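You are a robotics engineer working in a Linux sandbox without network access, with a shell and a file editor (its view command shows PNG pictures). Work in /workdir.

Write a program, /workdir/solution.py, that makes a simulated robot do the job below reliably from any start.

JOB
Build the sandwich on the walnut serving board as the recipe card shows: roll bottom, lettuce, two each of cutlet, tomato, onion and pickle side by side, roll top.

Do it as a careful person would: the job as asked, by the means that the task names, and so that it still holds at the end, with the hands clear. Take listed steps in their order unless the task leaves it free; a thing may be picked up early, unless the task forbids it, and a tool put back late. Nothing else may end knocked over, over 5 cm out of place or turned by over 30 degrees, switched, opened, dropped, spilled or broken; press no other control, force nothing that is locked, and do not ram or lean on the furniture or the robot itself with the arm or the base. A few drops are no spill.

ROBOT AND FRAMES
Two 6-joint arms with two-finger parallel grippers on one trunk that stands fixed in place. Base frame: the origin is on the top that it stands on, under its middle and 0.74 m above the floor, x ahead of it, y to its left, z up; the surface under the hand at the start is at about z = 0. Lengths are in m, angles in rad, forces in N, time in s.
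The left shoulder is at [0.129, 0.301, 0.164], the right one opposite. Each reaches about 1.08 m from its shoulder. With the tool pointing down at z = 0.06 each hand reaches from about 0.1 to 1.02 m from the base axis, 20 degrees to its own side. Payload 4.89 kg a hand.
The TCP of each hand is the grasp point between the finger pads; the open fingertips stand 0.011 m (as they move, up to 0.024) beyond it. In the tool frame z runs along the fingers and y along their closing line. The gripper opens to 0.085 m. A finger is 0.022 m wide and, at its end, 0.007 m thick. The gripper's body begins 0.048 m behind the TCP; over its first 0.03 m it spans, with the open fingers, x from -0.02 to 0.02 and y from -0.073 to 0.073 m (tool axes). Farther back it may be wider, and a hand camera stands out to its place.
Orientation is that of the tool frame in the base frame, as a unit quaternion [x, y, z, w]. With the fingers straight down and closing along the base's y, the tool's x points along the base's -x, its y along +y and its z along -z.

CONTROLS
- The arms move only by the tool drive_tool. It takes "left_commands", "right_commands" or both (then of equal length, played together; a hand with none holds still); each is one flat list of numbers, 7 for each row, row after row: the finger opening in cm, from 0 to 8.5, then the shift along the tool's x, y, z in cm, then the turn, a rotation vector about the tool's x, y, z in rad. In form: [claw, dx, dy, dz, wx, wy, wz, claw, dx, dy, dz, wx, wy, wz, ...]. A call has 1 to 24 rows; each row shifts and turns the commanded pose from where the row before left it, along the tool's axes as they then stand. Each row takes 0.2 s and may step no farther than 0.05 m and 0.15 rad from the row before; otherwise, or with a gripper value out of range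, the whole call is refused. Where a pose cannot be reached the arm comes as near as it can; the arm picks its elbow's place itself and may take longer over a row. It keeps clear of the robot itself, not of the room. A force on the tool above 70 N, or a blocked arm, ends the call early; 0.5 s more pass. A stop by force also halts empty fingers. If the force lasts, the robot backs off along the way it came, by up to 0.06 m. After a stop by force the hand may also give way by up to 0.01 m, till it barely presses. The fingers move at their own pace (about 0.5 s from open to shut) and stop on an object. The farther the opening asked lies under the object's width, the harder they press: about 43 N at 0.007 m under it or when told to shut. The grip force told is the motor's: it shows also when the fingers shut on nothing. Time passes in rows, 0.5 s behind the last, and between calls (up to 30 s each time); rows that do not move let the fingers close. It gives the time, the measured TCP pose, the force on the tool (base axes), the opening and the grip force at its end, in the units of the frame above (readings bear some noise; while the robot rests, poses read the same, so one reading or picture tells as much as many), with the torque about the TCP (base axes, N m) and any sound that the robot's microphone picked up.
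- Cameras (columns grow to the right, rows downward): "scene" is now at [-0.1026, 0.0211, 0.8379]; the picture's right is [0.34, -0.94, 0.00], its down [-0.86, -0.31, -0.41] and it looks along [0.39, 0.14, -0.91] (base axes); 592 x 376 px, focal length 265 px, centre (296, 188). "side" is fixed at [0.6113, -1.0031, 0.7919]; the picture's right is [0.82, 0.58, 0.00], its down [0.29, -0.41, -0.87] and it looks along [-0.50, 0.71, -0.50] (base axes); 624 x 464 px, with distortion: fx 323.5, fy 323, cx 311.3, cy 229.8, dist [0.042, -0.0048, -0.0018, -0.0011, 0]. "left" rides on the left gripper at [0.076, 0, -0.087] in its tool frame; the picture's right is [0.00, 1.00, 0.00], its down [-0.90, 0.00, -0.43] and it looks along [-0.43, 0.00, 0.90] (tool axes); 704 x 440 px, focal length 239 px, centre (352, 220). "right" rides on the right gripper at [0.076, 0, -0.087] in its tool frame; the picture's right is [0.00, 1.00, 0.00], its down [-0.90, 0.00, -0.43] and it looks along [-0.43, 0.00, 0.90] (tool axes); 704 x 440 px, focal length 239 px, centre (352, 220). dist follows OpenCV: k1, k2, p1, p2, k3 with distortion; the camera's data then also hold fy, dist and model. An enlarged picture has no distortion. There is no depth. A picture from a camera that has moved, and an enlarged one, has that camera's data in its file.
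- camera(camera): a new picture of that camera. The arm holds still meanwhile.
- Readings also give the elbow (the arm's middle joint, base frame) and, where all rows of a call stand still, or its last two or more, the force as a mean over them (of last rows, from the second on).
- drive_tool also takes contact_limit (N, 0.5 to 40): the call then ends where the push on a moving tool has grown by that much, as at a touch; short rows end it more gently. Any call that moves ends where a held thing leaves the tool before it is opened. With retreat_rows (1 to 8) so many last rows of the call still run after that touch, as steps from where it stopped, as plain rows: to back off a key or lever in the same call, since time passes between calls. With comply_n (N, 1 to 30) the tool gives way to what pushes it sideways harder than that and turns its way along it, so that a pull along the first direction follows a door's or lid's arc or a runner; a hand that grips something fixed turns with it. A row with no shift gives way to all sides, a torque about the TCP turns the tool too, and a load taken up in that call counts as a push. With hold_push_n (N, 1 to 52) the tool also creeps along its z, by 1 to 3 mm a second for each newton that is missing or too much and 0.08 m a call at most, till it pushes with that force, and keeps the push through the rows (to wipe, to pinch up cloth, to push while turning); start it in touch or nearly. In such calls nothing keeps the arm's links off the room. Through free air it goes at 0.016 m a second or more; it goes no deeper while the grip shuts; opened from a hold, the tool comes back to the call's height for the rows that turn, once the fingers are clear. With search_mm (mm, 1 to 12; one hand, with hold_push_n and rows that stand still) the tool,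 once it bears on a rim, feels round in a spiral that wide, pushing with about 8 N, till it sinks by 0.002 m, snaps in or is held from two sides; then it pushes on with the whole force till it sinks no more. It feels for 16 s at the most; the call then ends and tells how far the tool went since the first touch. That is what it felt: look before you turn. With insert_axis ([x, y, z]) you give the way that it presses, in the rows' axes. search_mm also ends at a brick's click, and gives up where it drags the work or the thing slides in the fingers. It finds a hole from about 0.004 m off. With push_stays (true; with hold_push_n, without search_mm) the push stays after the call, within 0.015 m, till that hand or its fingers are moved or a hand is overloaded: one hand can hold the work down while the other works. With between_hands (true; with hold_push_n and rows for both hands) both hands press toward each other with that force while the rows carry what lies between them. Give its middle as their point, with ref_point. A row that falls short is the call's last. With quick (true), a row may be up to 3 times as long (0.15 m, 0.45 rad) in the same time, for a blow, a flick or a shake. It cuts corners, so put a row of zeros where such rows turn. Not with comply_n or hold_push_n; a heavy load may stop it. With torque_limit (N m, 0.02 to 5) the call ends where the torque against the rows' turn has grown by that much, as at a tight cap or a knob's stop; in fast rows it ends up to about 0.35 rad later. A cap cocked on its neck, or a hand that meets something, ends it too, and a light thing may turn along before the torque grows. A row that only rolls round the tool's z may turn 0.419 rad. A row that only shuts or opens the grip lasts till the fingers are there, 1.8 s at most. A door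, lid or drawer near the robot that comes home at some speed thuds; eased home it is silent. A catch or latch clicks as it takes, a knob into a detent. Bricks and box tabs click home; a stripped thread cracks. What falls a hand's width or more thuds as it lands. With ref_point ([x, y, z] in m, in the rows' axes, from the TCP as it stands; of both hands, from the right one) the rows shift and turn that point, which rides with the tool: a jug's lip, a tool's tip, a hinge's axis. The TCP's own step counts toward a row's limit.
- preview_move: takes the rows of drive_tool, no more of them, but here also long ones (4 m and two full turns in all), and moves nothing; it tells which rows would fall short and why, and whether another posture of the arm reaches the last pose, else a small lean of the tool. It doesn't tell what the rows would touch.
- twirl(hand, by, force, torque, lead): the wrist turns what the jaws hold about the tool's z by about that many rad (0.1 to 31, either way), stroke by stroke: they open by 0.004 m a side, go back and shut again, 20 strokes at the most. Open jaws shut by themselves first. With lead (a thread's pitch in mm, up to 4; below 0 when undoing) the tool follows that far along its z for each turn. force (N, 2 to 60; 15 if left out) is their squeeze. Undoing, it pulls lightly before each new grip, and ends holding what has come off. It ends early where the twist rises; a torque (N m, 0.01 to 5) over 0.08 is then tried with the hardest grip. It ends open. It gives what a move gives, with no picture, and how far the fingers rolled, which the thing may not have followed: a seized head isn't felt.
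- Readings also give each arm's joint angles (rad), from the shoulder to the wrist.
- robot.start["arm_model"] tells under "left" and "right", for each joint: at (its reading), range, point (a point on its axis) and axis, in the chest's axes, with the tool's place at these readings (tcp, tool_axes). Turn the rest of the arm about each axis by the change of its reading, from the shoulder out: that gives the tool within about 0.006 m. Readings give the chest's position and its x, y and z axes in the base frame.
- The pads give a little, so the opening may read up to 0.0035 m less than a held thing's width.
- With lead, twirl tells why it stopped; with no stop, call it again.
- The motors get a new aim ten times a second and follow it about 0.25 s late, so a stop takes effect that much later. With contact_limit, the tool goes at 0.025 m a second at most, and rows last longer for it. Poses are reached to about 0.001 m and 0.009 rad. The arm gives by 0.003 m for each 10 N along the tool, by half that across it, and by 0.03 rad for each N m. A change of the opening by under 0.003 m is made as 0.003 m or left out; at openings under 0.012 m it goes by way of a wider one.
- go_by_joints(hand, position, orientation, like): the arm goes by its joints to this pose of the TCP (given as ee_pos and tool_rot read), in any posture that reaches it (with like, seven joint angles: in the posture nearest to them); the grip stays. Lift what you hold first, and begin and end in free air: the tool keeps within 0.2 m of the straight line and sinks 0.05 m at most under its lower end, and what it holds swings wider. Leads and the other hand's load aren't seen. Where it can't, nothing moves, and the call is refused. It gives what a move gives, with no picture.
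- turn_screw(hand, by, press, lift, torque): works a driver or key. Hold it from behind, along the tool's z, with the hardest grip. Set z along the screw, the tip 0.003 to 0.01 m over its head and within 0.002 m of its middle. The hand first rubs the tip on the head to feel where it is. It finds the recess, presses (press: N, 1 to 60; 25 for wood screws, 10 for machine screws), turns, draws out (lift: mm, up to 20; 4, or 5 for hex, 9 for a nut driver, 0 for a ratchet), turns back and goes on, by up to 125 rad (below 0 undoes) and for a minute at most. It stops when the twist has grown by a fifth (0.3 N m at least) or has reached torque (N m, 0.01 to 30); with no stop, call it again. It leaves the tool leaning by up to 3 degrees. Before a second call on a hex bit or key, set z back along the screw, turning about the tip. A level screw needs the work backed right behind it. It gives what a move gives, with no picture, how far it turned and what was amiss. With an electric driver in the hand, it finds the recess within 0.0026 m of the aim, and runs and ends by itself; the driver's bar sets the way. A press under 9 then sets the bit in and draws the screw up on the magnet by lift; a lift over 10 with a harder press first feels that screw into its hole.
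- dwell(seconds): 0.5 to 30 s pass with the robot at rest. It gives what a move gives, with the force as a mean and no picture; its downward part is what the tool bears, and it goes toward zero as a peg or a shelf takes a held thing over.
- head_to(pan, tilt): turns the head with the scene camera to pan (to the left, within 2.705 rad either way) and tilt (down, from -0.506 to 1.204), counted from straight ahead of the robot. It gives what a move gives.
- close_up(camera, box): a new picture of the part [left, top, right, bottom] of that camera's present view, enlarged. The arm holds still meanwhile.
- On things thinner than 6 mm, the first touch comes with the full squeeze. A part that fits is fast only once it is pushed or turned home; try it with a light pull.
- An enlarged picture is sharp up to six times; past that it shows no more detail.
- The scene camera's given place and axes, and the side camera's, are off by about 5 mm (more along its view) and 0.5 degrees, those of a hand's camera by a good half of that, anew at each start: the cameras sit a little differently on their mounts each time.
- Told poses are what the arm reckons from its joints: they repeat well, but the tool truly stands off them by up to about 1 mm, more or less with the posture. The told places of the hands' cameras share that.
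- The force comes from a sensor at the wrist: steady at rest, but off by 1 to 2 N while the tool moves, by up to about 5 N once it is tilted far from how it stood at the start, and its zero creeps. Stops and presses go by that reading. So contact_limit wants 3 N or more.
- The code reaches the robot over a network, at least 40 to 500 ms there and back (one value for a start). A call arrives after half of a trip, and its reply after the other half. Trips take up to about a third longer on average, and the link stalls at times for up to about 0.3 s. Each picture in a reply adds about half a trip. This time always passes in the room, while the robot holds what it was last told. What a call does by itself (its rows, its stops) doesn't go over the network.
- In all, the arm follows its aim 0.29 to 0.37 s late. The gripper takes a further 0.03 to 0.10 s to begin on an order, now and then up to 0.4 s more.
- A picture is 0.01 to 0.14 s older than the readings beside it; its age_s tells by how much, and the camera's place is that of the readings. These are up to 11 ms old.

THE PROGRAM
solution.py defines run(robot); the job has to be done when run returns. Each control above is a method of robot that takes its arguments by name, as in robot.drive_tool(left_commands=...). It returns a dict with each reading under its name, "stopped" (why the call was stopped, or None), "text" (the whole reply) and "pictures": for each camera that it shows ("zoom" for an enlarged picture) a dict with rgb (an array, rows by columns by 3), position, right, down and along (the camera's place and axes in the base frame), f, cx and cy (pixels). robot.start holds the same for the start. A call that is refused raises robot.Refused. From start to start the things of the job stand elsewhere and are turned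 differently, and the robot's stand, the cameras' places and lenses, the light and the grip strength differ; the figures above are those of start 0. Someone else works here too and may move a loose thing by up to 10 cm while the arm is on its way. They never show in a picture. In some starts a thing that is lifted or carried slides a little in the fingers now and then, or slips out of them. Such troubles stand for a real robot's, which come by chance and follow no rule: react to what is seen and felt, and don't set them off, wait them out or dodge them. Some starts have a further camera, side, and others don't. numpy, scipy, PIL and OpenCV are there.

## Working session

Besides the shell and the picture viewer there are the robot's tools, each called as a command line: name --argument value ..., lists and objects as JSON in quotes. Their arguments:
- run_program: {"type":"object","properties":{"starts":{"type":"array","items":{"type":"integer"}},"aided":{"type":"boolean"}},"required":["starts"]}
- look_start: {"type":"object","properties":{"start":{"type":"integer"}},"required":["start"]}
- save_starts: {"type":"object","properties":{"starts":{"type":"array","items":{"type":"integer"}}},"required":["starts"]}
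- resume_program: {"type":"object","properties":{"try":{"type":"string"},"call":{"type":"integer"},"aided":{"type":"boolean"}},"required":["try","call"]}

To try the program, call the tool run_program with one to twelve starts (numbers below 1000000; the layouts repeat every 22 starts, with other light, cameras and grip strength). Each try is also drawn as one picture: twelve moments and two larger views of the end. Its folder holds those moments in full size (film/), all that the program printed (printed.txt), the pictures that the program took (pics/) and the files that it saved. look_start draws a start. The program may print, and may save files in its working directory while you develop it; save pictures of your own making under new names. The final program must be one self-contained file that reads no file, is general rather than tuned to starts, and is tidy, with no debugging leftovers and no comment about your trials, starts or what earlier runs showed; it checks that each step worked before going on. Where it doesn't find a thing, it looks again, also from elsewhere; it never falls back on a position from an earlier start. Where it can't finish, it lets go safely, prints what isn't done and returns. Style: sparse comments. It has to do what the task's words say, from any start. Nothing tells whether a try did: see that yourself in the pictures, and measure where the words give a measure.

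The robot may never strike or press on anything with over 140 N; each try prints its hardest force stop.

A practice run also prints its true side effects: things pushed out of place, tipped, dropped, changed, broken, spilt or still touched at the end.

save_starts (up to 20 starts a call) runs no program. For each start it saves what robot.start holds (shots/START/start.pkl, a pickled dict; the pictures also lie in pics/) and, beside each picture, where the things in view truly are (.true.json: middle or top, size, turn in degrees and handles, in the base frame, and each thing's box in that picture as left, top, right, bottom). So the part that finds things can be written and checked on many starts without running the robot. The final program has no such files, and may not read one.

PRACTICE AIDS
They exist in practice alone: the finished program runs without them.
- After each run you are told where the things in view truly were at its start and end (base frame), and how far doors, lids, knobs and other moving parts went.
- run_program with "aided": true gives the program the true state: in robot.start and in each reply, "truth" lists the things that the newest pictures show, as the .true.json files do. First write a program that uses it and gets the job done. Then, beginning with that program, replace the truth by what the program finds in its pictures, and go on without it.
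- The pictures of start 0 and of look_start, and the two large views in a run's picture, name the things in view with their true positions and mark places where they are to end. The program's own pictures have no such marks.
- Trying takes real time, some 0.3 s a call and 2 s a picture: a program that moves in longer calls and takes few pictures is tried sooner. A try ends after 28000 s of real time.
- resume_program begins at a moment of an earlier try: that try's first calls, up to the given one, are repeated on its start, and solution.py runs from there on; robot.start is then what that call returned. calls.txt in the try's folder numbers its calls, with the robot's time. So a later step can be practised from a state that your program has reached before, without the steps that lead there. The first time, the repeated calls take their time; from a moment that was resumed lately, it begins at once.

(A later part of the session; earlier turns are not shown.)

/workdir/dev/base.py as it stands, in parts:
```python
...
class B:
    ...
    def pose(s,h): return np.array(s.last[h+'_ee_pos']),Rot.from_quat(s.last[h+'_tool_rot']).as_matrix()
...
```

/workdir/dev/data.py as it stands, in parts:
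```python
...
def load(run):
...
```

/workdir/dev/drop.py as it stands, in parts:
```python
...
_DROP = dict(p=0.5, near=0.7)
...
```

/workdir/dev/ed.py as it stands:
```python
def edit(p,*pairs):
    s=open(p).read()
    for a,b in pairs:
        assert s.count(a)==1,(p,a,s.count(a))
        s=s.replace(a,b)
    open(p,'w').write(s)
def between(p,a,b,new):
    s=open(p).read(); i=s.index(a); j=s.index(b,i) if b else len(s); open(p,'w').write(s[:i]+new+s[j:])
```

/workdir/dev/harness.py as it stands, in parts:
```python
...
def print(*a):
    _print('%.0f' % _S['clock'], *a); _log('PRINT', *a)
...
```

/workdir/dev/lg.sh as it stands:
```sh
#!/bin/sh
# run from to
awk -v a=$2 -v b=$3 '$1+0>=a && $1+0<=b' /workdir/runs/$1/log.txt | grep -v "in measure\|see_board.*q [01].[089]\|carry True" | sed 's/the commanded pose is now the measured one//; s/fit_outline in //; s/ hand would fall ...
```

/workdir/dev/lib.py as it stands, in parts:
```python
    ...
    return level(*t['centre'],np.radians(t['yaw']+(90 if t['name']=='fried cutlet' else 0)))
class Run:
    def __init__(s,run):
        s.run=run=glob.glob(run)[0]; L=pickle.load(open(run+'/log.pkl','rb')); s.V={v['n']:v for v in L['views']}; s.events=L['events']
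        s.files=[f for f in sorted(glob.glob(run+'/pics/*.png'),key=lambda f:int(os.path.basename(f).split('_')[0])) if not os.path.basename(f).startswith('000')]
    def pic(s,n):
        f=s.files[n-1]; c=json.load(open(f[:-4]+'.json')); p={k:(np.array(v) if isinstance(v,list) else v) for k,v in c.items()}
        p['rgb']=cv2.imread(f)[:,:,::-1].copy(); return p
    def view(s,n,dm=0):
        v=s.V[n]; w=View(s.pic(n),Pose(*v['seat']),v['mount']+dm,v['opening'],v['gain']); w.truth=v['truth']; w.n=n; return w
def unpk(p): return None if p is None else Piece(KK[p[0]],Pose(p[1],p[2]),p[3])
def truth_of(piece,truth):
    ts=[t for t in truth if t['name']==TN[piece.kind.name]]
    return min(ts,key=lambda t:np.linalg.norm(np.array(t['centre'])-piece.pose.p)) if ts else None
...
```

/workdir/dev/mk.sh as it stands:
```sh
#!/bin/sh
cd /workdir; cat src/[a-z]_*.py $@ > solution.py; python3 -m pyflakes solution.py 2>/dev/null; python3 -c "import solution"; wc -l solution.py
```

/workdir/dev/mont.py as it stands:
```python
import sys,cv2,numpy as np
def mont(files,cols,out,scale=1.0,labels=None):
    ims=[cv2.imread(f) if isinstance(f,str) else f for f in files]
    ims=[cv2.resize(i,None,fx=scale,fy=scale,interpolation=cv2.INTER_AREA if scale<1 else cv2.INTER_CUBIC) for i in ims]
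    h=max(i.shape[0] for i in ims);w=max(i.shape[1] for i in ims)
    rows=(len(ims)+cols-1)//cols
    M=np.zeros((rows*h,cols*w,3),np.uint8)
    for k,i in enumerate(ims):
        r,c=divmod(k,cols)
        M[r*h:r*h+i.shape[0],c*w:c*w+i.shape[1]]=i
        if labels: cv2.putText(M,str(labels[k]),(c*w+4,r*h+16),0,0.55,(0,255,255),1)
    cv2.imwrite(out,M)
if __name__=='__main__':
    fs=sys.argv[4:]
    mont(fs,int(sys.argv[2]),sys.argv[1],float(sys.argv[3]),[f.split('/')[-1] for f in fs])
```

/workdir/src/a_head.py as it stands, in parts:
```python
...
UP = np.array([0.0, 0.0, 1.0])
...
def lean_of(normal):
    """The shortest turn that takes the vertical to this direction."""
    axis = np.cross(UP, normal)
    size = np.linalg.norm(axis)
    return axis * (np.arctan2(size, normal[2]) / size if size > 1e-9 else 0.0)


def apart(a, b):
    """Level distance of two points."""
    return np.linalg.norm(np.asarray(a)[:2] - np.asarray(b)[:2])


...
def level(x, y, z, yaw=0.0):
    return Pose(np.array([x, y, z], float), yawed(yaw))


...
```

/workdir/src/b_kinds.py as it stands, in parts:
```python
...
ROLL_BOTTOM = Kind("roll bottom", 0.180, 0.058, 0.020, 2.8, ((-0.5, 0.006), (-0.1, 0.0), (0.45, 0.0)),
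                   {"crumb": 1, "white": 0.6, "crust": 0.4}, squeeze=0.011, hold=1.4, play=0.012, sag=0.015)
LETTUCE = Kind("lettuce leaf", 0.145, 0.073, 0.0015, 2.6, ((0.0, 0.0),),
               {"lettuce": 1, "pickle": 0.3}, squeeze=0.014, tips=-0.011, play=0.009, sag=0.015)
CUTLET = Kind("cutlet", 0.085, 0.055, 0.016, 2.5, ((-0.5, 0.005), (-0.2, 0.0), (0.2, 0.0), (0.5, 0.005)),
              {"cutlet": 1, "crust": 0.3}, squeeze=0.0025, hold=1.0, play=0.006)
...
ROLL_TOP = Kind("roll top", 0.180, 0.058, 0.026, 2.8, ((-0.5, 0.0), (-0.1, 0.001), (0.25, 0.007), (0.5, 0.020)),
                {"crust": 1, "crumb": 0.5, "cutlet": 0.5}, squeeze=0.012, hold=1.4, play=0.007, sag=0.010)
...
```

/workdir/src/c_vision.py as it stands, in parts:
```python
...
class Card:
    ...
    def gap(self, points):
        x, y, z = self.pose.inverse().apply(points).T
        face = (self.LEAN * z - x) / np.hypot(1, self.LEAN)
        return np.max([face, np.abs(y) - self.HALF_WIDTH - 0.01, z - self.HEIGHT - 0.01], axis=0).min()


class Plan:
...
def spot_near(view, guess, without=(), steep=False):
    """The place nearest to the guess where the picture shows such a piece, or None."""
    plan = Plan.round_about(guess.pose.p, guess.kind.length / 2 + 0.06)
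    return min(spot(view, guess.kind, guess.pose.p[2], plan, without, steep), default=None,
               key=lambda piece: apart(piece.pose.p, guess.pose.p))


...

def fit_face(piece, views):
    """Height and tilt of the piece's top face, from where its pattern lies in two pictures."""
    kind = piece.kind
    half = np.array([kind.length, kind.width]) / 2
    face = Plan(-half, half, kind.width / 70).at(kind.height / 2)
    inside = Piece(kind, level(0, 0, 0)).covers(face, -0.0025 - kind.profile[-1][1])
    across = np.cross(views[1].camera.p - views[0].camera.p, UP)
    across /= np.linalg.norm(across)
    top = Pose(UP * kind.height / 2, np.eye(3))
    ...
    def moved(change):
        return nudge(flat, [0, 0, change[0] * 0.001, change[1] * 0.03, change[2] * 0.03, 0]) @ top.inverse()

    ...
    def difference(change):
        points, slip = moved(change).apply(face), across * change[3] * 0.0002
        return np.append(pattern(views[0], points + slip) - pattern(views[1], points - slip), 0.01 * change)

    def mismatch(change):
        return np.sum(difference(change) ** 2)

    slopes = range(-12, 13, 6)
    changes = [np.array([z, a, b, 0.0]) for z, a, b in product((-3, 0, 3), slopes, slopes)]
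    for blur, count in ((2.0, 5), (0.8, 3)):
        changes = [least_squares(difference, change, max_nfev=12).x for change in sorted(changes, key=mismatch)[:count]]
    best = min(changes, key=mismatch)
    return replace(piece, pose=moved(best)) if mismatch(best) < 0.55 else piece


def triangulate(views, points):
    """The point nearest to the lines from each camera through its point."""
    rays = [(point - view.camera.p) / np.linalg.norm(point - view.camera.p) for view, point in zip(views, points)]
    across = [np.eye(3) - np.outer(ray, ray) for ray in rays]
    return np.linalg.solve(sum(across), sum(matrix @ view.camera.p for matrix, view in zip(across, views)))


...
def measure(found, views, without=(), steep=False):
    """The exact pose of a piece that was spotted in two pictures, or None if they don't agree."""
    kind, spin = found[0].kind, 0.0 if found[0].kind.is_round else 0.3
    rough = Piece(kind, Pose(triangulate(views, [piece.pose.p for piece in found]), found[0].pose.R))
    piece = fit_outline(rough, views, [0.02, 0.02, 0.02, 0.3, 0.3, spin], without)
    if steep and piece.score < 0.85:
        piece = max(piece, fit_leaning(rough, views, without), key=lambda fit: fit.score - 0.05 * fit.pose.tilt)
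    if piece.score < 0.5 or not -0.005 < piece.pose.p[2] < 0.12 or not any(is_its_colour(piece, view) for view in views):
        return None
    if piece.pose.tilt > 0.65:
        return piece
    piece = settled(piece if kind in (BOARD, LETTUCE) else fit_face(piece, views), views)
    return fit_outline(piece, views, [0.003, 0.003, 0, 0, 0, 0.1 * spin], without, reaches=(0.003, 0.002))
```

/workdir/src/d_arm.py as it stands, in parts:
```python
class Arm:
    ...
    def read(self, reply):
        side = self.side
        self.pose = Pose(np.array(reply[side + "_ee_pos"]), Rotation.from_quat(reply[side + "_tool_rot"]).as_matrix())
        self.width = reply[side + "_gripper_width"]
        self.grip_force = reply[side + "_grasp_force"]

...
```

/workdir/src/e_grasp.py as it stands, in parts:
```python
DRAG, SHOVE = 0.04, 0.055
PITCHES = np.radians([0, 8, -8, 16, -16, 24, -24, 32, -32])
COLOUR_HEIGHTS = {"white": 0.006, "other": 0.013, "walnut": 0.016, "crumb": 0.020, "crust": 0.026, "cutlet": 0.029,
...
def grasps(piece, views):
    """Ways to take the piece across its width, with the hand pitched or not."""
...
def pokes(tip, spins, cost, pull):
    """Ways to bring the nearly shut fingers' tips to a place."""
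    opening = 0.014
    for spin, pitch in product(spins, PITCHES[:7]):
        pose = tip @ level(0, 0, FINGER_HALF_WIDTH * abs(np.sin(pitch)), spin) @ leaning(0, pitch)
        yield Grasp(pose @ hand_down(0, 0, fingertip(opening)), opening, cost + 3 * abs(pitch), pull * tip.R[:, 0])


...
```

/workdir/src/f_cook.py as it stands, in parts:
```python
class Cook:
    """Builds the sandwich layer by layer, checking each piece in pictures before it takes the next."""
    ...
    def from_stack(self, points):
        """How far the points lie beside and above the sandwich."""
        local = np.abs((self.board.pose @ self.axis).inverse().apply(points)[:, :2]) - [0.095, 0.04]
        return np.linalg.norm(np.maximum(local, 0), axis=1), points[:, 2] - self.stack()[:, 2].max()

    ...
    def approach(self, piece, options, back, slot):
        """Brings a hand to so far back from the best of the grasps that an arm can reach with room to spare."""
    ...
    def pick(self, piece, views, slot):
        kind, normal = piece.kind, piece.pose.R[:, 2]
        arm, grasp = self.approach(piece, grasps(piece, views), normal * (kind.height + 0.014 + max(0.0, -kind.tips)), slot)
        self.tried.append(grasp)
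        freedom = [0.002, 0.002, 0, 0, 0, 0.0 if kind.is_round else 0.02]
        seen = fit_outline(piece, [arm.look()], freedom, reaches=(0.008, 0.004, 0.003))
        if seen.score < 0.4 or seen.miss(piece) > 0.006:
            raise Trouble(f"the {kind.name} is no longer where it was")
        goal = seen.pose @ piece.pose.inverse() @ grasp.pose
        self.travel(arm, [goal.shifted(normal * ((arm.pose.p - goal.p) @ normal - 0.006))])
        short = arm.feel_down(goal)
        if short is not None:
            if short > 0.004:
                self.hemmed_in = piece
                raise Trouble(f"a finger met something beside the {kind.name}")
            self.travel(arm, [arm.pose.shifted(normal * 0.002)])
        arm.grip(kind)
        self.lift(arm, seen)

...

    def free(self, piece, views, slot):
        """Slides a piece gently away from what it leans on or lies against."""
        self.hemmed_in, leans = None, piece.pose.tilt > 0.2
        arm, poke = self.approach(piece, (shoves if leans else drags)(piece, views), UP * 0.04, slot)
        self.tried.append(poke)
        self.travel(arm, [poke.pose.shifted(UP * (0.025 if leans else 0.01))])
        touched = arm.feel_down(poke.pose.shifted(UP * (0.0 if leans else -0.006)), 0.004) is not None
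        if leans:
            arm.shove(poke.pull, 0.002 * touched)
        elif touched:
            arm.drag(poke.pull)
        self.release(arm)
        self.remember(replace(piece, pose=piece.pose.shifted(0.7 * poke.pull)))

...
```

```bash
cd /workdir; dev/lg.sh 030_start3 215 330 190
```

```text
 215.5    set_opening 0.0522 -> 0.0531 force 1.50 fz 0.1
 216.8    holds_with 1.0 True last 1.4
 218.7 place call 135 
 222.5 DROP cutlet row 13 of 14 at [ 0.349 -0.007  0.093] call 137
 222.5 PRINT Trying again: TEST drop of the cutlet.
 222.5 let_go call 137
 223.5    set_opening 0.0622 -> 0.0609 force 0.00 fz 1.0
 225.3 check_layer call 139 cutlet 
 230.1    check_layer [32, 33] cutlet [355.  -9.  33.] yaw 85 tilt 3.0 q 0.32 | err [ 50.6 -75.4  -7.1] dyaw -13.7 true tilt 61
 230.1    check_layer [32, 33] cutlet [340.  85.  44.] yaw 96 tilt 4.7 q 0.74 | err [-0.   0.4 -1.3] dyaw -3.7 true tilt 0
 230.1    check_layer empty [-0.0445] misses [1.5]
 230.1 find call 144 cutlet
 236.4    measure in inspect [37, 35] cutlet [304.  66.  40.] yaw 100 tilt 61.1 q 1.00 | err [-0.2 -0.2 -0.5] dyaw 0.9 true tilt 61
 236.4 free call 151   
 241.2    approach left open 0.014 cost 0.06 tool tilt 0 twist 0.78 at [0.3381 0.0723 0.0787]
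 251.3    feel_down touch None off [ 0.  -0.2 -1.2]
 259.5    set_opening 0.0240 -> 0.0239 force 0.20 fz 0.4
 261.4 find call 161 cutlet
 266.5    measure in inspect [39, 41] cutlet [254.  57.  16.] yaw 101 tilt 21.9 q 1.00 | err [ 1.  -0.4  0.8] dyaw 0.8 true tilt 159
 266.5 free call 168   
 271.4    approach left open 0.014 cost 0.94 tool tilt 8 twist 0.89 at [0.2939 0.0628 0.0424]
 281.4    feel_down touch None off [ 0.6 -0.7  0. ]
 289.4    set_opening 0.0240 -> 0.0235 force 0.00 fz 0.2
 291.2 find call 178 cutlet
 296.4    spot_near 43 cutlet [210. 204.  19.] None
 296.4    spot_near 45 cutlet [210. 204.  19.] None
 304.3    measure in inspect [49, 47] cutlet [249.  57.   8.] yaw 98 tilt 0.0 q 1.00 | err [0.5 0.9 0. ] dyaw 1.3 true tilt 180
 304.3 pick call 192   
 304.3 PRINT Trying again: neither arm reaches the cutlet.
 304.3 let_go call 192
 308.4 check_layer call 193 cutlet 
 313.0    check_layer [50, 51] cutlet [351. -10.  33.] yaw 98 tilt 2.3 q 0.27 | err [ 11.7 -94.6 -12. ] dyaw -1.9 true tilt 0
 313.0    check_layer [50, 51] cutlet [339.  86.  44.] yaw 97 tilt 1.9 q 0.99 | err [ 0.3  1.  -1.1] dyaw -2.6 true tilt 0
 313.0    check_layer empty [-0.0445] misses [2.0]
 313.0 find call 198 cutlet
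 321.0    measure in inspect [55, 53] cutlet [249.  56.   8.] yaw 98 tilt 0.0 q 1.00 | err [0.9 0.3 0. ] dyaw 1.3 true tilt 180
 321.0 pick call 205   
 321.0 PRINT Trying again: neither arm reaches the cutlet.
 321.0 let_go call 205
 324.9 check_layer call 206 cutlet 
 329.3    check_layer [56, 57] cutlet [353. -10.  37.] yaw 92 tilt 7.4 q 0.32 | err [ 14.4 -95.1  -8.3] dyaw -7.5 true tilt 0
 329.3    check_layer [56, 57] cutlet [340.  85.  45.] yaw 98 tilt 5.1 q 1.00 | err [0.9 0.5 0.4] dyaw -1.7 true tilt 0
 329.3    check_layer empty [-0.0445] misses [1.7]
 329.3 find call 211 cutlet
```

```bash
cd /workdir; dev/lg.sh 030_start4 570 680 190; echo; dev/lg.sh 030_start5 165 240 190
```

```text
 580.2   preview: left: row 6, 7, 8, 9, 10, 11, 12 (row 6: the arm would meet the other arm; short by 0.102 m and 0.209 rad; no clear posture reaches the last pose from here)
      (+279 previews)
 611.5 PRINT Trying again: neither arm reaches the pickle chip.
 611.5 let_go call 769
 640.1 check_layer call 770 pickle chip 
 653.5    check_layer [126, 127] pickle chip [372. -78.  76.] yaw 87 tilt 2.6 q 1.00 | err [-0.4  0.4  0.1] true tilt 0
 653.5    check_layer [126, 127] pickle chip [385.  10.  75.] yaw 87 tilt 2.0 q 0.11 | err [13.5 87.7 -1.4] true tilt 0
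 653.5    check_layer empty [0.0445] misses [1.9]
 653.5 find call 778 pickle chip
 668.5    measure in inspect [129, 131] pickle chip [ 177. -361.   10.] yaw -0 tilt 0.0 q 0.94 | err [ 1.   1.4 -0.5] true tilt 0
 668.5 pick call 788   
 673.4    approach right open 0.052 cost 2.27 tool tilt 32 twist 0.43 at [ 0.1815 -0.3594  0.0342]
 673.4    pick [132] pickle chip [ 178. -362.   10.] yaw -0 tilt 0.0 q 1.00 | err [ 2.   0.4 -0.5] true tilt 0
 678.4    feel_down touch None off [ 0.6  0.1 -0.3]
 680.0   STOP call 794 stopped in row 1 (right hand): the held thing left the tool; 
 680.0    set_opening 0.0330 -> 0.0336 force 1.10 fz -0.8

 168.9   preview: right: row 6, 7, 8, 9, 10, 11, 12 (row 6: the arm would meet the other arm; short by 0.112 m and 0.122 rad; no clear posture reaches the last pose from here; it does with t
      (+61 previews)
 202.4 PRINT Trying again: the right arm was stopped: the arm fell short.
 202.4 let_go call 184
 203.6    set_opening 0.0810 -> 0.0812 force 0.10 fz -0.1
 205.4 check_layer call 186 cutlet 
 221.1    check_layer [34, 35] cutlet [350. 104.  35.] yaw 93 tilt 2.7 q 0.10 | err [ -29.5 -233.7   13.9] dyaw 11.1 true tilt 0
 221.1    check_layer [34, 35] cutlet [352. 203.  35.] yaw 90 tilt 4.7 q 0.29 | err [ -27.7 -135.2   14.4] dyaw 8.0 true tilt 0
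 221.1    check_layer empty [-0.0445, 0.0445] misses []
 221.1 find call 194 cutlet
 227.5    measure in inspect [39, 37] cutlet [204. 329.  16.] yaw 26 tilt 13.6 q 1.00 | err [0.7 0.8 1. ] dyaw 1.2 true tilt 13
 227.5 pick call 201   
 233.7   preview: right: row 6, 7, 8, 9, 10, 11, 12 (row 6: the arm would meet the other arm; short by 0.048 m and 0.052 rad; no clear posture reaches the last pose from here)
```

```bash
cd /workdir; dev/lg.sh 030_start4 530 582 190; awk '$1+0>=570 && $1+0<=612' runs/030_start4/log.txt | grep preview | sed 's/^ *[0-9.]* *preview: //; s/short by.*rad//; s/row [0-9, ]* (/(/; s/hand would fall short//' | cut -c1-150 | sort | uniq -c | sort -rn | head; echo; dev/lg.sh 030_start5 150 170 190;  awk '$1+0>=185 && $1+0<=260' runs/030_start5/log.txt | grep -v "preview\|fit_outline" | cut -c1-170; sed -n 170,186p runs/030_start5/calls.txt | cut -c1-200
```

```text
 532.6    feel_down touch None off [ 0.1 -0.1 -0.1]
 533.8    set_opening 0.0520 -> 0.0524 force 0.00 fz -0.3
 535.6 check_layer call 379 pickle chip 
 539.6    check_layer [118, 119] pickle chip [372. -78.  75.] yaw 88 tilt 1.3 q 1.00 | err [ 0.4  0.2 -0.7] true tilt 0
 539.6    check_layer [118, 119] pickle chip [370.  -9.  80.] yaw 87 tilt 7.4 q 0.16 | err [-1.8 69.1  4.4] true tilt 0
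 539.6    check_layer empty [0.0445] misses [2.0]
 539.6 find call 384 pickle chip
 545.6    spot_near 123 pickle chip [ 176. -364.   11.] 0.64
 548.3    look_past_glare view 125 tilt 0.53
 548.3    measure in inspect [121, 125] pickle chip [ 177. -362.   10.] yaw -0 tilt 0.0 q 0.94 | err [ 0.6 -0.2 -0.5] true tilt 0
 548.3 pick call 395   
 548.3   preview: right: row 9 (row 9: the arm would meet the robot's body; short by 0.004 m and 0.0 rad; no clear posture reaches the last pose from here; it does with the tool turned by [-
      (+41 previews)
 562.4   preview: left: row 6, 7, 8, 9, 10, 11, 12 (row 6: the arm would meet the other arm; short by 0.102 m and 0.209 rad; no clear posture reaches the last pose from here)
      (+11 previews)
 568.2   preview: right: row 8 (row 8: the arm would meet the robot's body; short by 0.004 m and 0.0 rad; no clear posture reaches the last pose from here; it does with the tool turned by [-
      (+31 previews)
 580.2   preview: left: row 6, 7, 8, 9, 10, 11, 12 (row 6: the arm would meet the other arm; short by 0.102 m and 0.209 rad; no clear posture reaches the last pose from here)
    100 left : (row 6: the arm would meet the other arm; ; no clear posture reaches the last pose from here)
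     75 left : (row 12: the arm would meet the other arm; ; no clear posture reaches the last pose from here)
     20 left : (row 13: the arm would meet the other arm; ; no clear posture reaches the last pose from here)
      6 left : (row 12: the arm would meet the other arm; ; no clear posture reaches the last pose from here; it does with the tool turned by [-0.14, 0.50
      5 left : (row 6: the arm would meet the other arm; ; no clear posture reaches the last pose from here; it does with the tool turned by [-0.14, 0.506, 0.
      3 left : (row 6: the arm would meet the other arm; ; no clear posture reaches the last pose from here; it does with the tool turned by [0.0, 0.524, 0.0]
      3 left : (row 6: the arm would meet the other arm; ; no clear posture reaches the last pose from here; it does with the tool turned by [-0.14, 0.506, -0
      3 left : (row 6: the arm would meet the other arm; ; no clear posture reaches the last pose from here; it does with the tool turned by [-0.122, 0.227, 0
      3 left : (row 6: joint 6 at its end (1 is at the shoulder); ; no clear posture reaches the last pose from here)
      3 left : (row 13: the arm would meet the other arm; ; no clear posture reaches the last pose from here; it does with the tool turned by [0.0, 0.524, 0.0

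 150.6    check_layer [28, 29] lettuce leaf [352. 156.  38.] yaw 93 tilt 0.9 q 0.93 | err [1. 2. 1.]
 150.6    check_layer empty [] misses [3.2]
 150.6 find call 90 cutlet
 155.9    measure in inspect [33, 31] cutlet [204. 329.  16.] yaw 26 tilt 14.0 q 1.00 | err [1.4 1.1 0.8] dyaw 1.0 true tilt 13
 155.9 pick call 97   
 161.8   preview: right: row 6, 7, 8, 9, 10, 11, 12 (row 6: the arm would meet the other arm; short by 0.05 m and 0.052 rad; no clear posture reaches the last pose from here)
 202.4 PRINT Trying again: the right arm was stopped: the arm fell short.
 202.4 let_go call 184
 203.6    set_opening 0.0810 -> 0.0812 force 0.10 fz -0.1
 205.4 check_layer call 186 cutlet 
 221.1    check_layer empty [-0.0445, 0.0445] misses []
 221.1 find call 194 cutlet
 227.5    measure in inspect [39, 37] cutlet [204. 329.  16.] yaw 26 tilt 13.6 q 1.00 | err [0.7 0.8 1. ] dyaw 1.2 true tilt 13
 227.5 pick call 201   
170 190.1 s preview_move
171 190.2 s preview_move
172 190.5 s preview_move
173 190.7 s preview_move
174 190.9 s preview_move
175 191.1 s preview_move
176 191.3 s preview_move
177 191.5 s preview_move
178 191.7 s preview_move
179 191.9 s preview_move
180 192.1 s preview_move
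181 192.3 s preview_move
182 197.2 s drive_tool
183 201.4 s drive_tool
184 202.4 s drive_tool
185 203.6 s drive_tool
186 205.4 s drive_tool
```

```bash
cd /workdir; awk '$1+0>=548 && $1+0<=582' runs/030_start4/log.txt | grep "preview: right" | sed 's/ *preview: //;  s/hand would fall short//; s/no clear posture reaches the last pose from here/ncp/' | cut -c1-150 | awk 'NR%3==1' | head -30; echo;  awk '$1+0>=227 && $1+0<=330' runs/030_start5/log.txt | grep -v "preview\|fit_outline" | cut -c1-170; grep -l "neither arm\|fell short\|no way" runs/02[0-9]*/log.txt runs/01[5-9]*/log.txt | xargs grep -h "PRINT.*\(neither arm\|fell short\|no way\)" -H | cut -c1-150
```

```text
 548.3right : row 9 (row 9: the arm would meet the robot's body; short by 0.004 m and 0.0 rad; ncp; it does with the tool turned by [-0.157, -0.157, 0
 548.3right : row 9 (row 9: the arm would meet the robot's body; short by 0.004 m and 0.0 rad; ncp; it does with the tool turned by [-0.192, -0.105, 0
 548.3right : row 10 (row 10: the arm would meet the robot's body; short by 0.004 m and 0.0 rad; ncp; it does with the tool turned by [-0.209, -0.052,
 548.3right : row 4, 5, 6, 7, 9, 10 (row 4: the arm would meet the robot's body; short by 0.014 m and 0.052 rad; ncp; it does with the tool turned by 
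 548.3right : row 7, 8, 9, 10, 11, 12 (row 7: the arm would meet the robot's body; short by 0.024 m and 0.0 rad; ncp; it does with the tool turned by 
 548.3right : row 4, 5, 6, 7 (row 4: the arm would meet the robot's body; short by 0.022 m and 0.0 rad; another posture of the arm reaches the last po
 548.3right : row 13 (row 13: the arm would meet the robot's body; short by 0.004 m and 0.0 rad; ncp; it does with the tool turned by [-0.157, -0.157,
 548.3right : row 7, 8, 9, 10, 11, 12, 13 (row 7: the arm would meet the robot's body; short by 0.013 m and 0.0 rad; ncp; it does with the tool turned
 548.3right : row 14 (row 14: the arm would meet the robot's body; short by 0.004 m and 0.0 rad; ncp; it does with the tool turned by [-0.192, -0.105,
 548.3right : row 14 (row 14: the arm would meet the robot's body; short by 0.004 m and 0.0 rad; ncp; it does with the tool turned by [-0.105, -0.227,
 548.3right : row 8, 9, 10, 11 (row 8: the arm would meet the robot's body; short by 0.022 m and 0.0 rad; another posture of the arm reaches the last 
 548.3right : row 8, 9, 13, 14 (row 8: the arm would meet the robot's body; short by 0.014 m and 0.0 rad; ncp; it does with the tool turned by [-0.209
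 548.3right : row 4, 5, 6, 7, 8 (row 4: the arm would meet the robot's body; short by 0.031 m and 0.0 rad; another posture of the arm reaches the last
 548.3right : row 14 (row 14: the arm would meet the robot's body; short by 0.005 m and 0.0 rad; ncp; it does with the tool turned by [-0.157, -0.192,
 568.2right : row 8 (row 8: the arm would meet the robot's body; short by 0.004 m and 0.0 rad; ncp; it does with the tool turned by [-0.157, -0.157, 0
 568.2right : row 10 (row 10: the arm would meet the robot's body; short by 0.005 m and 0.0 rad; ncp; it does with the tool turned by [-0.192, -0.105,
 568.2right : row 2, 3, 4, 5, 7, 8 (row 2: the arm would meet the robot's body; short by 0.015 m and 0.0 rad; ncp; it does with the tool turned by [-0
 568.2right : row 5, 6, 7, 8, 9, 10 (row 5: the arm would meet the robot's body; short by 0.025 m and 0.0 rad; ncp; it does with the tool turned by [-
 568.2right : row 11 (row 11: the arm would meet the robot's body; short by 0.004 m and 0.0 rad; ncp; it does with the tool turned by [-0.157, -0.157,
 568.2right : row 4, 5, 6, 7, 8, 9, 10 (row 4: the arm would meet the robot's body; short by 0.015 m and 0.0 rad; ncp; it does with the tool turned by
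 568.2right : row 12 (row 12: the arm would meet the robot's body; short by 0.004 m and 0.0 rad; ncp; it does with the tool turned by [-0.105, -0.227,
 568.2right : row 8, 9, 10, 11 (row 8: the arm would meet the robot's body; short by 0.024 m and 0.0 rad; ncp; it does with the tool turned by [-0.105
 568.2right : row 4, 5, 6, 7, 8 (row 4: the arm would meet the robot's body; short by 0.031 m and 0.0 rad; another posture of the arm reaches the last
 568.2right : row 15 (row 15: the arm would meet the robot's body; short by 0.006 m and 0.0 rad; ncp; it does with the tool turned by [-0.157, -0.192,
 568.2right : row 3, 4, 5, 6, 7, 8, 9 (row 3: the arm would meet the robot's body; short by 0.032 m and 0.0 rad; ncp; it does with the tool turned by 

 227.5    measure in inspect [39, 37] cutlet [204. 329.  16.] yaw 26 tilt 13.6 q 1.00 | err [0.7 0.8 1. ] dyaw 1.2 true tilt 13
 227.5 pick call 201   
 279.0    approach right open 0.071 cost 1.05 tool tilt 6 twist 2.36 at [0.2031 0.3305 0.0336]
 285.0    feel_down touch None off [-0.5  0.5 -0.5]
 286.2    set_opening 0.0525 -> 0.0532 force 0.60 fz -0.5
 287.4    holds_with 1.0 False last 0.7
 288.6    set_opening 0.0710 -> 0.0713 force 0.10 fz 0.1
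 289.9    set_opening 0.0522 -> 0.0532 force 1.30 fz 0.4
 291.1    holds_with 1.0 True last 1.6
 292.7    carry True force 1.70 width 0.0532
 292.7 place call 297 
 305.6    carry True force 2.20 width 0.0532
 305.6    holds_with 0.25 True last 2.2
 307.4    carry True force 1.00 width 0.0532
 310.6    feel_down touch None off [ 0.2 -0.   0.2]
 311.8    set_opening 0.0710 -> 0.0708 force 0.00 fz 0.9
 313.7 check_layer call 308 cutlet 
 328.5    check_layer empty [-0.0445] misses [1.4]
 328.5 find call 316 cutlet
```

```bash
cd /workdir; cat > dev/marg.py <<'EOF'
import sys,glob,re
for d in sorted(sum([glob.glob('runs/'+a+'_*') for a in sys.argv[1:]],[]),key=lambda d:(int(d.split('start')[1])%22,d)):
    try: L=open(d+'/log.txt').read().split('\n')
    except: continue
    n=0; cur=''; last=''
    for l in L:
        if 'measure in inspect' in l: last=re.sub(r'.*\] (\D+\[[^]]*\]).*?tilt (\S+).*',r'\1 tilt \2',l.split('|')[0])
        if re.search(r'^ *[\d.]+ (pick|place|find|free|gather|check_layer|let_go|stand_back) call',l):
            if n>15: print(int(d.split('start')[1])%22,d[5:],cur,n,what,res)
            cur=l.split()[1]; n=0; what=last; res=''
        if 'preview:' in l: n+=1
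        if 'approach' in l: res=' '.join(l.split()[2:10])
        if 'PRINT' in l: res=l.split('PRINT')[1]
EOF
python3 dev/marg.py 01[7-9] 02[0-5] 030 | cut -c1-170
```

```text
0 030_start0 pick 22 onion slice [289. 141.  33.] tilt 39.9  Trying again: the fingers didn't get hold of the onion slice.
4 030_start4 pick 366 pickle chip [ 177. -362.   10.] tilt 0.0  Trying again: neither arm reaches the pickle chip.
5 017_start5 pick 75 cutlet [204. 329.  15.] tilt 13.7 right open 0.071 cost 1.03 tool tilt 6
5 030_start5 pick 74 cutlet [204. 329.  16.] tilt 14.0  Trying again: the right arm was stopped: the arm fell short.
5 030_start5 pick 75 cutlet [204. 329.  16.] tilt 13.6 right open 0.071 cost 1.05 tool tilt 6
13 023_start13 find 46 cutlet [431. 223.  21.] tilt 0.0  tomato slice 3 [ 0.239 -0.264  0.01 ]
```

```bash
cd /workdir; python3 -c "
import pickle,glob
s=pickle.load(open(sorted(glob.glob('shots/*/start.pkl'))[0],'rb')); print(s['arm_model']['left']['point'][0])"; dev/lg.sh 030_start0 490 680 175 | grep -v "set_opening 0.0[4-9][0-9][0-9] -> [0-9.]* force 0.[0-3]\|holds_with"
```

```text
[0.06, 0.42, 0.0]
 491.8 DROP onion slice row 16 of 16 at [0.335 0.189 0.106] call 293
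 491.8 PRINT Trying again: TEST drop of the onion slice.
 491.8 let_go call 293
 495.2 check_layer call 295 onion slice 
 500.9    check_layer [90, 91] onion slice [340. 101.  68.] yaw 92 tilt 6.8 q 1.00 | err [-0.2  0.7  1.4] true tilt 0
 500.9    check_layer [90, 91] onion slice [336. 190.  67.] yaw 92 tilt 0.0 q 0.00 | err [46.4 48.7 35. ] true tilt 31
 500.9    check_layer empty [0.0445] misses [0.6]
 500.9 find call 300 onion slice
 507.9    measure in inspect [93, 95] onion slice [289. 141.  33.] yaw 2 tilt 39.9 q 1.00 | err [-0.8 -0.2  1.3] true tilt 31
 507.9 pick call 307   
 507.9   preview: left: row 5, 6, 7, 8 (row 5: the arm would meet the robot's body; short by 0.018 m and 0.0 rad; another posture of the arm reaches the last pose)
      (+21 previews)
 522.1    approach left open 0.064 cost 0.43 tool tilt 34 twist 0.07 at [0.2772 0.1403 0.0509]
 522.1    pick [96] onion slice [289. 142.  33.] yaw 2 tilt 39.9 q 1.00 | err [-1.2  0.6  0.9] true tilt 31
 528.1    feel_down touch None off [ 0.3  0.1 -0.2]
 556.9 PRINT Trying again: the fingers didn't get hold of the onion slice.
 556.9 let_go call 354
 560.7 check_layer call 356 onion slice 
 566.8    check_layer [97, 98] onion slice [339. 101.  69.] yaw 92 tilt 8.5 q 1.00 | err [-0.5  0.8  2. ] true tilt 0
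 566.8    check_layer [97, 98] onion slice [336. 190.  67.] yaw 92 tilt 0.0 q 0.00 | err [47.9 40.9 46. ] true tilt 0
 566.8    check_layer empty [0.0445] misses [0.7]
 566.8 find call 361 onion slice
 575.2    spot_near 100 onion slice [289. 141.  33.] 0.52
 575.2    spot_near 102 onion slice [289. 141.  33.] 0.59
 579.4    look_past_glare view 104 tilt 0.40
 583.3    look_past_glare view 106 tilt 0.56
 583.3    spot_near 106 onion slice [289. 141.  33.] 0.65
 583.3    measure in inspect [106, 104] onion slice [289. 149.  20.] yaw 0 tilt 0.0 q 0.95 | err [ 1.  -0.2 -0.5] true tilt 0
 583.3 pick call 376   
 590.3    approach left open 0.064 cost 1.68 tool tilt 32 twist 0.74 at [0.2852 0.1488 0.0428]
 590.3    pick [107] onion slice [288. 149.  20.] yaw 0 tilt 0.0 q 0.81 | err [ 0.4  0.3 -0.5] true tilt 0
 596.4    feel_down touch None off [-0.1 -0.2  0.4]
 597.9    set_opening 0.0457 -> 0.0468 force 1.40 fz 0.0
 606.0 PRINT Trying again: the onion slice slipped from the fingers.
 606.0 let_go call 388
 609.5 check_layer call 390 onion slice 
 616.7    check_layer [109, 110] onion slice [340. 101.  69.] yaw 92 tilt 6.7 q 1.00 | err [0.3 0.7 2. ] true tilt 0
 616.7    check_layer [109, 110] onion slice [337. 190.  67.] yaw 92 tilt 0.0 q 0.00 | err [51.8 41.8 46. ] true tilt 0
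 616.7    check_layer empty [0.0445] misses [0.7]
 616.7 find call 395 onion slice
 625.8    measure in inspect [114, 112] onion slice [285. 148.  20.] yaw -2 tilt 0.0 q 0.87 | err [ 0.   0.4 -0.5] true tilt 0
 625.8 pick call 402   
 636.8    approach left open 0.064 cost 1.68 tool tilt 32 twist -2.42 at [0.2813 0.1485 0.0428]
 636.8    pick [115] onion slice [286. 148.  20.] yaw -2 tilt 0.0 q 0.75 | err [ 1.4 -0.4 -0.5] true tilt 0
 642.8    feel_down touch None off [0.3 0.1 0.6]
 644.2    set_opening 0.0457 -> 0.0468 force 1.20 fz -1.3
 650.5 place call 413 
 657.8    check_load [116] onion slice [339. 189.  86.] yaw 92 tilt 1.8 q 1.00 | err [0.7 0.4 0.1] true tilt 0
 662.9    feel_down touch None off [-0.1  0.1  0.9]
 666.4 check_layer call 421 onion slice 
 674.1    check_layer [117, 118] onion slice [339. 101.  69.] yaw 92 tilt 3.2 q 1.00 | err [-1.   0.5  1.9] true tilt 0
 674.1    check_layer [117, 118] onion slice [336. 189.  68.] yaw 92 tilt 10.0 q 1.00 | err [-0.5  0.3  0.5] true tilt 0
 674.1    check_layer empty [] misses [0.4, 0.8]
 674.1 find call 426 pickle chip
```

```bash
cd /workdir; cat > /tmp/e2.py <<'EOF'
exec(open('dev/ed.py').read())
edit('src/c_vision.py',
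('''    changes = [np.array([z, a, b, 0.0]) for z, a, b in product((-3, 0, 3), slopes, slopes)]
''','''    lean = lean_of(flat.R.T @ piece.pose.R[:, 2])[:2] / 0.03
    leans = [*product(slopes, slopes), *(share * lean for share in (0.7, 0.85, 1.0))]
    changes = [np.array([z, a, b, 0.0]) for z, (a, b) in product((-3, 0, 3), leans)]
'''),
("if piece.pose.tilt > 0.65:","if piece.pose.tilt > 0.9:"))
edit('src/e_grasp.py',
("PITCHES = np.radians([0, 8, -8, 16, -16, 24, -24, 32, -32])","PITCHES = np.radians([0, 8, -8, 16, -16, 24, -24, 32, -32, 40, -40])"),
("product(spins, PITCHES[:7])","product(spins, PITCHES[:9])"))
edit('src/f_cook.py',
('''        arm, grasp = self.approach(piece, grasps(piece, views), normal * (kind.height + 0.014 + max(0.0, -kind.tips)), slot)
''','''        back = normal * (kind.height + 0.014 + max(0.0, -kind.tips))
        try:
            arm, grasp = self.approach(piece, grasps(piece, views), back, slot)
        except Trouble:
            self.hemmed_in = piece if self.setbacks else None
            raise
'''),
('''        arm, poke = self.approach(piece, (shoves if leans else drags)(piece, views), UP * 0.04, slot)
''','''        middle = piece.pose.p
        options = [replace(poke, cost=poke.cost + 25 * (self.want_of_room(middle + poke.pull) - self.want_of_room(middle)))
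                   for poke in (shoves if leans else drags)(piece, views)]
        arm, poke = self.approach(piece, options, UP * 0.04, slot)
'''),
('''    def free(self, piece, views, slot):
''','''    def want_of_room(self, point):
        """How much too near to the sandwich, the card or the robot a piece at this point lies."""
        points = np.array([point])
        gaps = [self.from_stack(points)[0][0] - 0.07, self.card.gap(points) - 0.1, apart(point, (0, 0)) - 0.2]
        return -sum(min(0.0, gap) for gap in gaps + [apart(point, arm.base) - 0.22 for arm in self.arms])

    def free(self, piece, views, slot):
'''))
EOF
python3 /tmp/e2.py; cat > dev/t7.py <<'EOF'
import sys; sys.path.insert(0,'/workdir/dev')
from lib import *
for d in sorted(sum([glob.glob('/workdir/runs/'+a+'_*') for a in sys.argv[1:]],[])):
    R=Run(d)
    for e in R.events:
        if e['f']=='measure' and e['r']:
            old=unpk(e['r']); t=truth_of(old,R.V[e['views'][0]]['truth'])
            if not t or t.get('tilt') is None: continue
            tt=min(t['tilt'],180-t['tilt'])
            if tt<12 and old.pose.tilt<0.25: continue
            vs=[R.view(n) for n in e['views']]; g=unpk(e['piece']); w=e['a'][0]; st=e['a'][1] if len(e['a'])>1 else False
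            f=[spot_near(v,g,w,st) for v in vs]
            p=measure(f,vs,w,st) if all(f) else None
            print(d[-11:],old.kind.name,'true',tt,'old %.1f'%np.degrees(old.pose.tilt),((old.pose.p-t['centre'])*1000).round(1),p and ('new %.1f q %.2f'%(np.degrees(p.pose.tilt),p.score),((p.pose.p-t['centre'])*1000).round(1)))
EOF
sed -i "s/^class Run:/class _U(pickle.Unpickler):\n    def find_class(s,m,n): return globals()[n] if n in ('Piece','Pose','Kind') else super().find_class(m,n)\nclass Run:/; s/L=pickle.load(open(run+'\/log.pkl','rb'))/L=_U(open(run+'\/log.pkl','rb')).load()/" dev/lib.py; python3 dev/t7.py 030
```

```text
/030_start0 cutlet true 26 old 25.5 [-0.8  0.3 -0.1] ('new 25.5 q 0.99', array([-0.8,  0.3, -0.1]))
/030_start0 cutlet true 21 old 20.0 [ 0.1 -0.5  0. ] ('new 20.0 q 1.00', array([ 0.1, -0.5,  0. ]))
/030_start0 onion slice true 31 old 39.9 [-0.8 -0.2  1.3] ('new 39.9 q 1.00', array([-0.8, -0.1,  1.3]))
030_start15 cutlet true 17 old 16.3 [-1.1  0.7  0.8] ('new 16.3 q 1.00', array([-1.1,  0.7,  0.8]))
030_start15 cutlet true 16 old 15.9 [-0.   0.1 -0.4] ('new 15.9 q 1.00', array([-0. ,  0.1, -0.4]))
030_start15 onion slice true 25 old 25.2 [0.  0.8 0.9] ('new 25.2 q 1.00', array([0. , 0.8, 0.9]))
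/030_start2 cutlet true 13 old 11.7 [-2.2  0.8 -1.2] ('new 11.7 q 1.00', array([-2.2,  0.8, -1.2]))
030_start20 cutlet true 27 old 27.6 [-0.3 -0.7 -1.3] ('new 27.6 q 1.00', array([-0.3, -0.7, -1.3]))
030_start20 cutlet true 21 old 20.9 [ 0.8 -0.3 -0.8] ('new 20.9 q 1.00', array([ 0.8, -0.3, -0.8]))
030_start20 cutlet true 17 old 16.0 [-0.5  0.6 -0.9] ('new 16.0 q 0.99', array([-0.5,  0.6, -0.9]))
/030_start3 cutlet true 22 old 22.2 [ 0.2 -0.  -0.5] ('new 22.2 q 1.00', array([ 0.2, -0. , -0.5]))
/030_start3 cutlet true 61 old 61.1 [-0.2 -0.2 -0.5] ('new 61.1 q 1.00', array([-0.2, -0.2, -0.5]))
/030_start3 cutlet true 21 old 21.9 [ 1.  -0.4  0.8] ('new 21.9 q 1.00', array([ 1. , -0.4,  0.8]))
/030_start4 cutlet true 13 old 11.5 [0.1 0.7 0. ] ('new 11.5 q 1.00', array([0.1, 0.7, 0. ]))
/030_start4 cutlet true 20 old 20.3 [-0.5  0.5 -0.3] ('new 20.3 q 0.99', array([-0.5,  0.5, -0.3]))
/030_start4 tomato slice true 22 old 21.5 [0.2 1.1 0.8] ('new 21.5 q 1.00', array([0.2, 1.1, 0.8]))
/030_start5 cutlet true 13 old 14.0 [1.4 1.1 0.8] ('new 14.0 q 1.00', array([1.4, 1.1, 0.8]))
/030_start5 cutlet true 13 old 13.6 [0.7 0.8 1. ] ('new 13.6 q 1.00', array([0.7, 0.8, 1. ]))
/030_start5 tomato slice true 21 old 21.2 [ 0.9  0.6 -0.1] ('new 21.2 q 1.00', array([ 0.9,  0.6, -0.1]))
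/030_start5 onion slice true 22 old 22.2 [ 0.6  1.5 -1. ] ('new 22.2 q 1.00', array([ 0.6,  1.5, -1. ]))
/030_start5 pickle chip true 33 old 32.7 [-0.3  1.2  0.1] ('new 32.7 q 1.00', array([-0.3,  1.2,  0.1]))
```

```bash
cd /workdir; python3 dev/lib.py 030_start0 93 95
```

```text
(no output)
```

View /workdir/dev/m1.png

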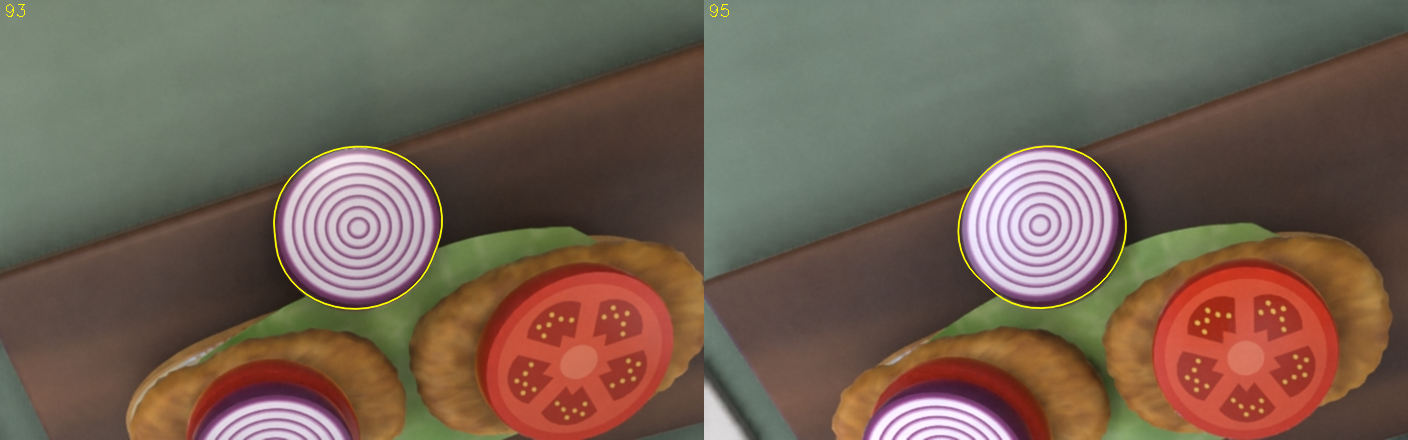

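```bash
cd /workdir; cat > dev/t8.py <<'EOF'
import sys; sys.path.insert(0,'/workdir/dev')
import lib
from lib import *
src=open('/workdir/src/c_vision.py').read()
f=src[src.index('def fit_face'):src.index('def triangulate')]
f=f.replace("    best = min(changes, key=mismatch)","    best = min(changes, key=mismatch); print([(c.round(1),round(mismatch(c),2),round(np.degrees(moved(c).tilt),1)) for c in changes], lean)\n    blur=0.8\n    for s in (.6,.7,.8,.9): print(s,[round(mismatch(np.array([z,*(s*lean),0])),2) for z in range(-5,6)])")
exec(f,lib.__dict__)
R=Run('/workdir/runs/030_start0')
e=[e for e in R.events if e['f']=='measure' and e['views']==[93,95]][0]
vs=[R.view(n) for n in e['views']]
p=lib.fit_face(unpk(e['r']),vs); print(np.degrees(p.pose.tilt))
EOF
python3 dev/t8.py
```

```text
[(array([-3.4, -7.8, -8.8,  0.1]), np.float64(1.07), np.float64(20.2)), (array([-3.4, -7.7, -8.8,  0.1]), np.float64(1.07), np.float64(20.1)), (array([-3.4, -7.8, -8.8,  0.1]), np.float64(1.07), np.float64(20.2))] [ -3.05195075 -23.0329286 ]
0.6 [np.float64(2.19), np.float64(2.0), np.float64(1.56), np.float64(1.06), np.float64(0.75), np.float64(0.84), np.float64(1.28), np.float64(1.87), np.float64(2.33), np.float64(2.46), np.float64(2.25)]
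0.7 [np.float64(2.38), np.float64(2.07), np.float64(1.52), np.float64(0.95), np.float64(0.65), np.float64(0.79), np.float64(1.31), np.float64(1.98), np.float64(2.49), np.float64(2.62), np.float64(2.4)]
0.8 [np.float64(2.52), np.float64(2.1), np.float64(1.47), np.float64(0.91), np.float64(0.67), np.float64(0.88), np.float64(1.46), np.float64(2.14), np.float64(2.61), np.float64(2.69), np.float64(2.45)]
0.9 [np.float64(2.53), np.float64(2.08), np.float64(1.48), np.float64(1.0), np.float64(0.88), np.float64(1.18), np.float64(1.77), np.float64(2.37), np.float64(2.69), np.float64(2.65), np.float64(2.35)]
39.936727671970516
```

```bash
cd /workdir; cat > /tmp/e3.py <<'EOF'
exec(open('dev/ed.py').read())
edit('src/c_vision.py',
("        changes = [least_squares(difference, change, max_nfev=12).x for change in sorted(changes, key=mismatch)[:count]]",
 "        changes += [least_squares(difference, change, max_nfev=12).x for change in sorted(changes, key=mismatch)[:count]]"))
EOF
python3 /tmp/e3.py; sed -i 's/for c in changes\], lean/for c in changes[-3:]], lean/' dev/t8.py; python3 dev/t8.py | head -1; time python3 dev/t7.py 030 | awk '{print $1,$2,$3,$4,$5,$6,$7,$8,$9,$10,$11,$12,$13,$14,$15}' | cut -c1-120
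```

```text
[(array([ -0.9,  -2.6, -17.5,   1.4]), np.float64(0.04), np.float64(30.5)), (array([ -0.9,  -2.6, -17.5,   1.4]), np.float64(0.04), np.float64(30.5)), (array([ -0.9,  -2.6, -17.5,   1.4]), np.float64(0.04), np.float64(30.5))] [ -3.05195075 -23.0329286 ]
/030_start0 cutlet true 26 old 25.5 [-0.8 0.3 -0.1] ('new 25.5 q 0.99', array([-0.8, 0.3,
/030_start0 cutlet true 21 old 20.0 [ 0.1 -0.5 0. ] ('new 20.0 q 1.00',
/030_start0 onion slice true 31 old 39.9 [-0.8 -0.2 1.3] ('new 30.5 q 1.00', array([-0.2,
030_start15 cutlet true 17 old 16.3 [-1.1 0.7 0.8] ('new 16.3 q 1.00', array([-1.1, 0.7,
030_start15 cutlet true 16 old 15.9 [-0. 0.1 -0.4] ('new 15.9 q 1.00', array([-0. ,
030_start15 onion slice true 25 old 25.2 [0. 0.8 0.9] ('new 25.2 q 1.00', array([0.
/030_start2 cutlet true 13 old 11.7 [-2.2 0.8 -1.2] ('new 11.7 q 1.00', array([-2.2, 0.8,
030_start20 cutlet true 27 old 27.6 [-0.3 -0.7 -1.3] ('new 27.6 q 1.00', array([-0.3, -0.7,
030_start20 cutlet true 21 old 20.9 [ 0.8 -0.3 -0.8] ('new 20.9 q 1.00', array([
030_start20 cutlet true 17 old 16.0 [-0.5 0.6 -0.9] ('new 16.0 q 0.99', array([-0.5, 0.6,
/030_start3 cutlet true 22 old 22.2 [ 0.2 -0. -0.5] ('new 22.2 q 1.00', array([
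/030_start3 cutlet true 61 old 61.1 [-0.2 -0.2 -0.5] ('new 61.1 q 1.00', array([-0.2, -0.2,
/030_start3 cutlet true 21 old 21.9 [ 1. -0.4 0.8] ('new 21.9 q 1.00', array([
/030_start4 cutlet true 13 old 11.5 [0.1 0.7 0. ] ('new 11.5 q 1.00', array([0.1,
/030_start4 cutlet true 20 old 20.3 [-0.5 0.5 -0.3] ('new 20.3 q 0.99', array([-0.5, 0.5,
/030_start4 tomato slice true 22 old 21.5 [0.2 1.1 0.8] ('new 21.5 q 1.00', array([0.2,
/030_start5 cutlet true 13 old 14.0 [1.4 1.1 0.8] ('new 14.0 q 1.00', array([1.4, 1.1,
/030_start5 cutlet true 13 old 13.6 [0.7 0.8 1. ] ('new 13.6 q 1.00', array([0.7,
/030_start5 tomato slice true 21 old 21.2 [ 0.9 0.6 -0.1] ('new 21.2 q 1.00',
/030_start5 onion slice true 22 old 22.2 [ 0.6 1.5 -1. ] ('new 22.2 q
/030_start5 pickle chip true 33 old 32.7 [-0.3 1.2 0.1] ('new 32.7 q 1.00', array([-0.3,
real	0m30.068s
user	0m30.063s
sys	0m0.210s
```

```bash
cd /workdir; cat >> dev/drop.py <<'EOF'
_b1 = Cook.bring
def _bring2(s, arm, offset):
    r = random.Random(repr(_R.start['left_ee_pos']) + repr(_R.start['pictures']['left']['f']) + 'b')
    when, a, d, yaw = r.choice([ROLL_BOTTOM, ROLL_BOTTOM, LETTUCE, CUTLET, ROLL_TOP, None, None, None, None, None]), r.uniform(0, 6.28), r.uniform(.01, .08), r.uniform(-.2, .2)
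    if arm.load.kind is when and not _DROP.get('moved'):
        _DROP['moved'] = 1
        s.board = replace(s.board, pose=s.board.pose @ level(d * np.cos(a), d * np.sin(a), 0, yaw))
        print('TEST board belief moved', round(d, 3), when.name)
    return _b1(s, arm, offset)
Cook.bring = _bring2
EOF
dev/mk.sh dev/harness.py dev/drop.py; rm -f log.txt
```

```text
1506 solution.py
```

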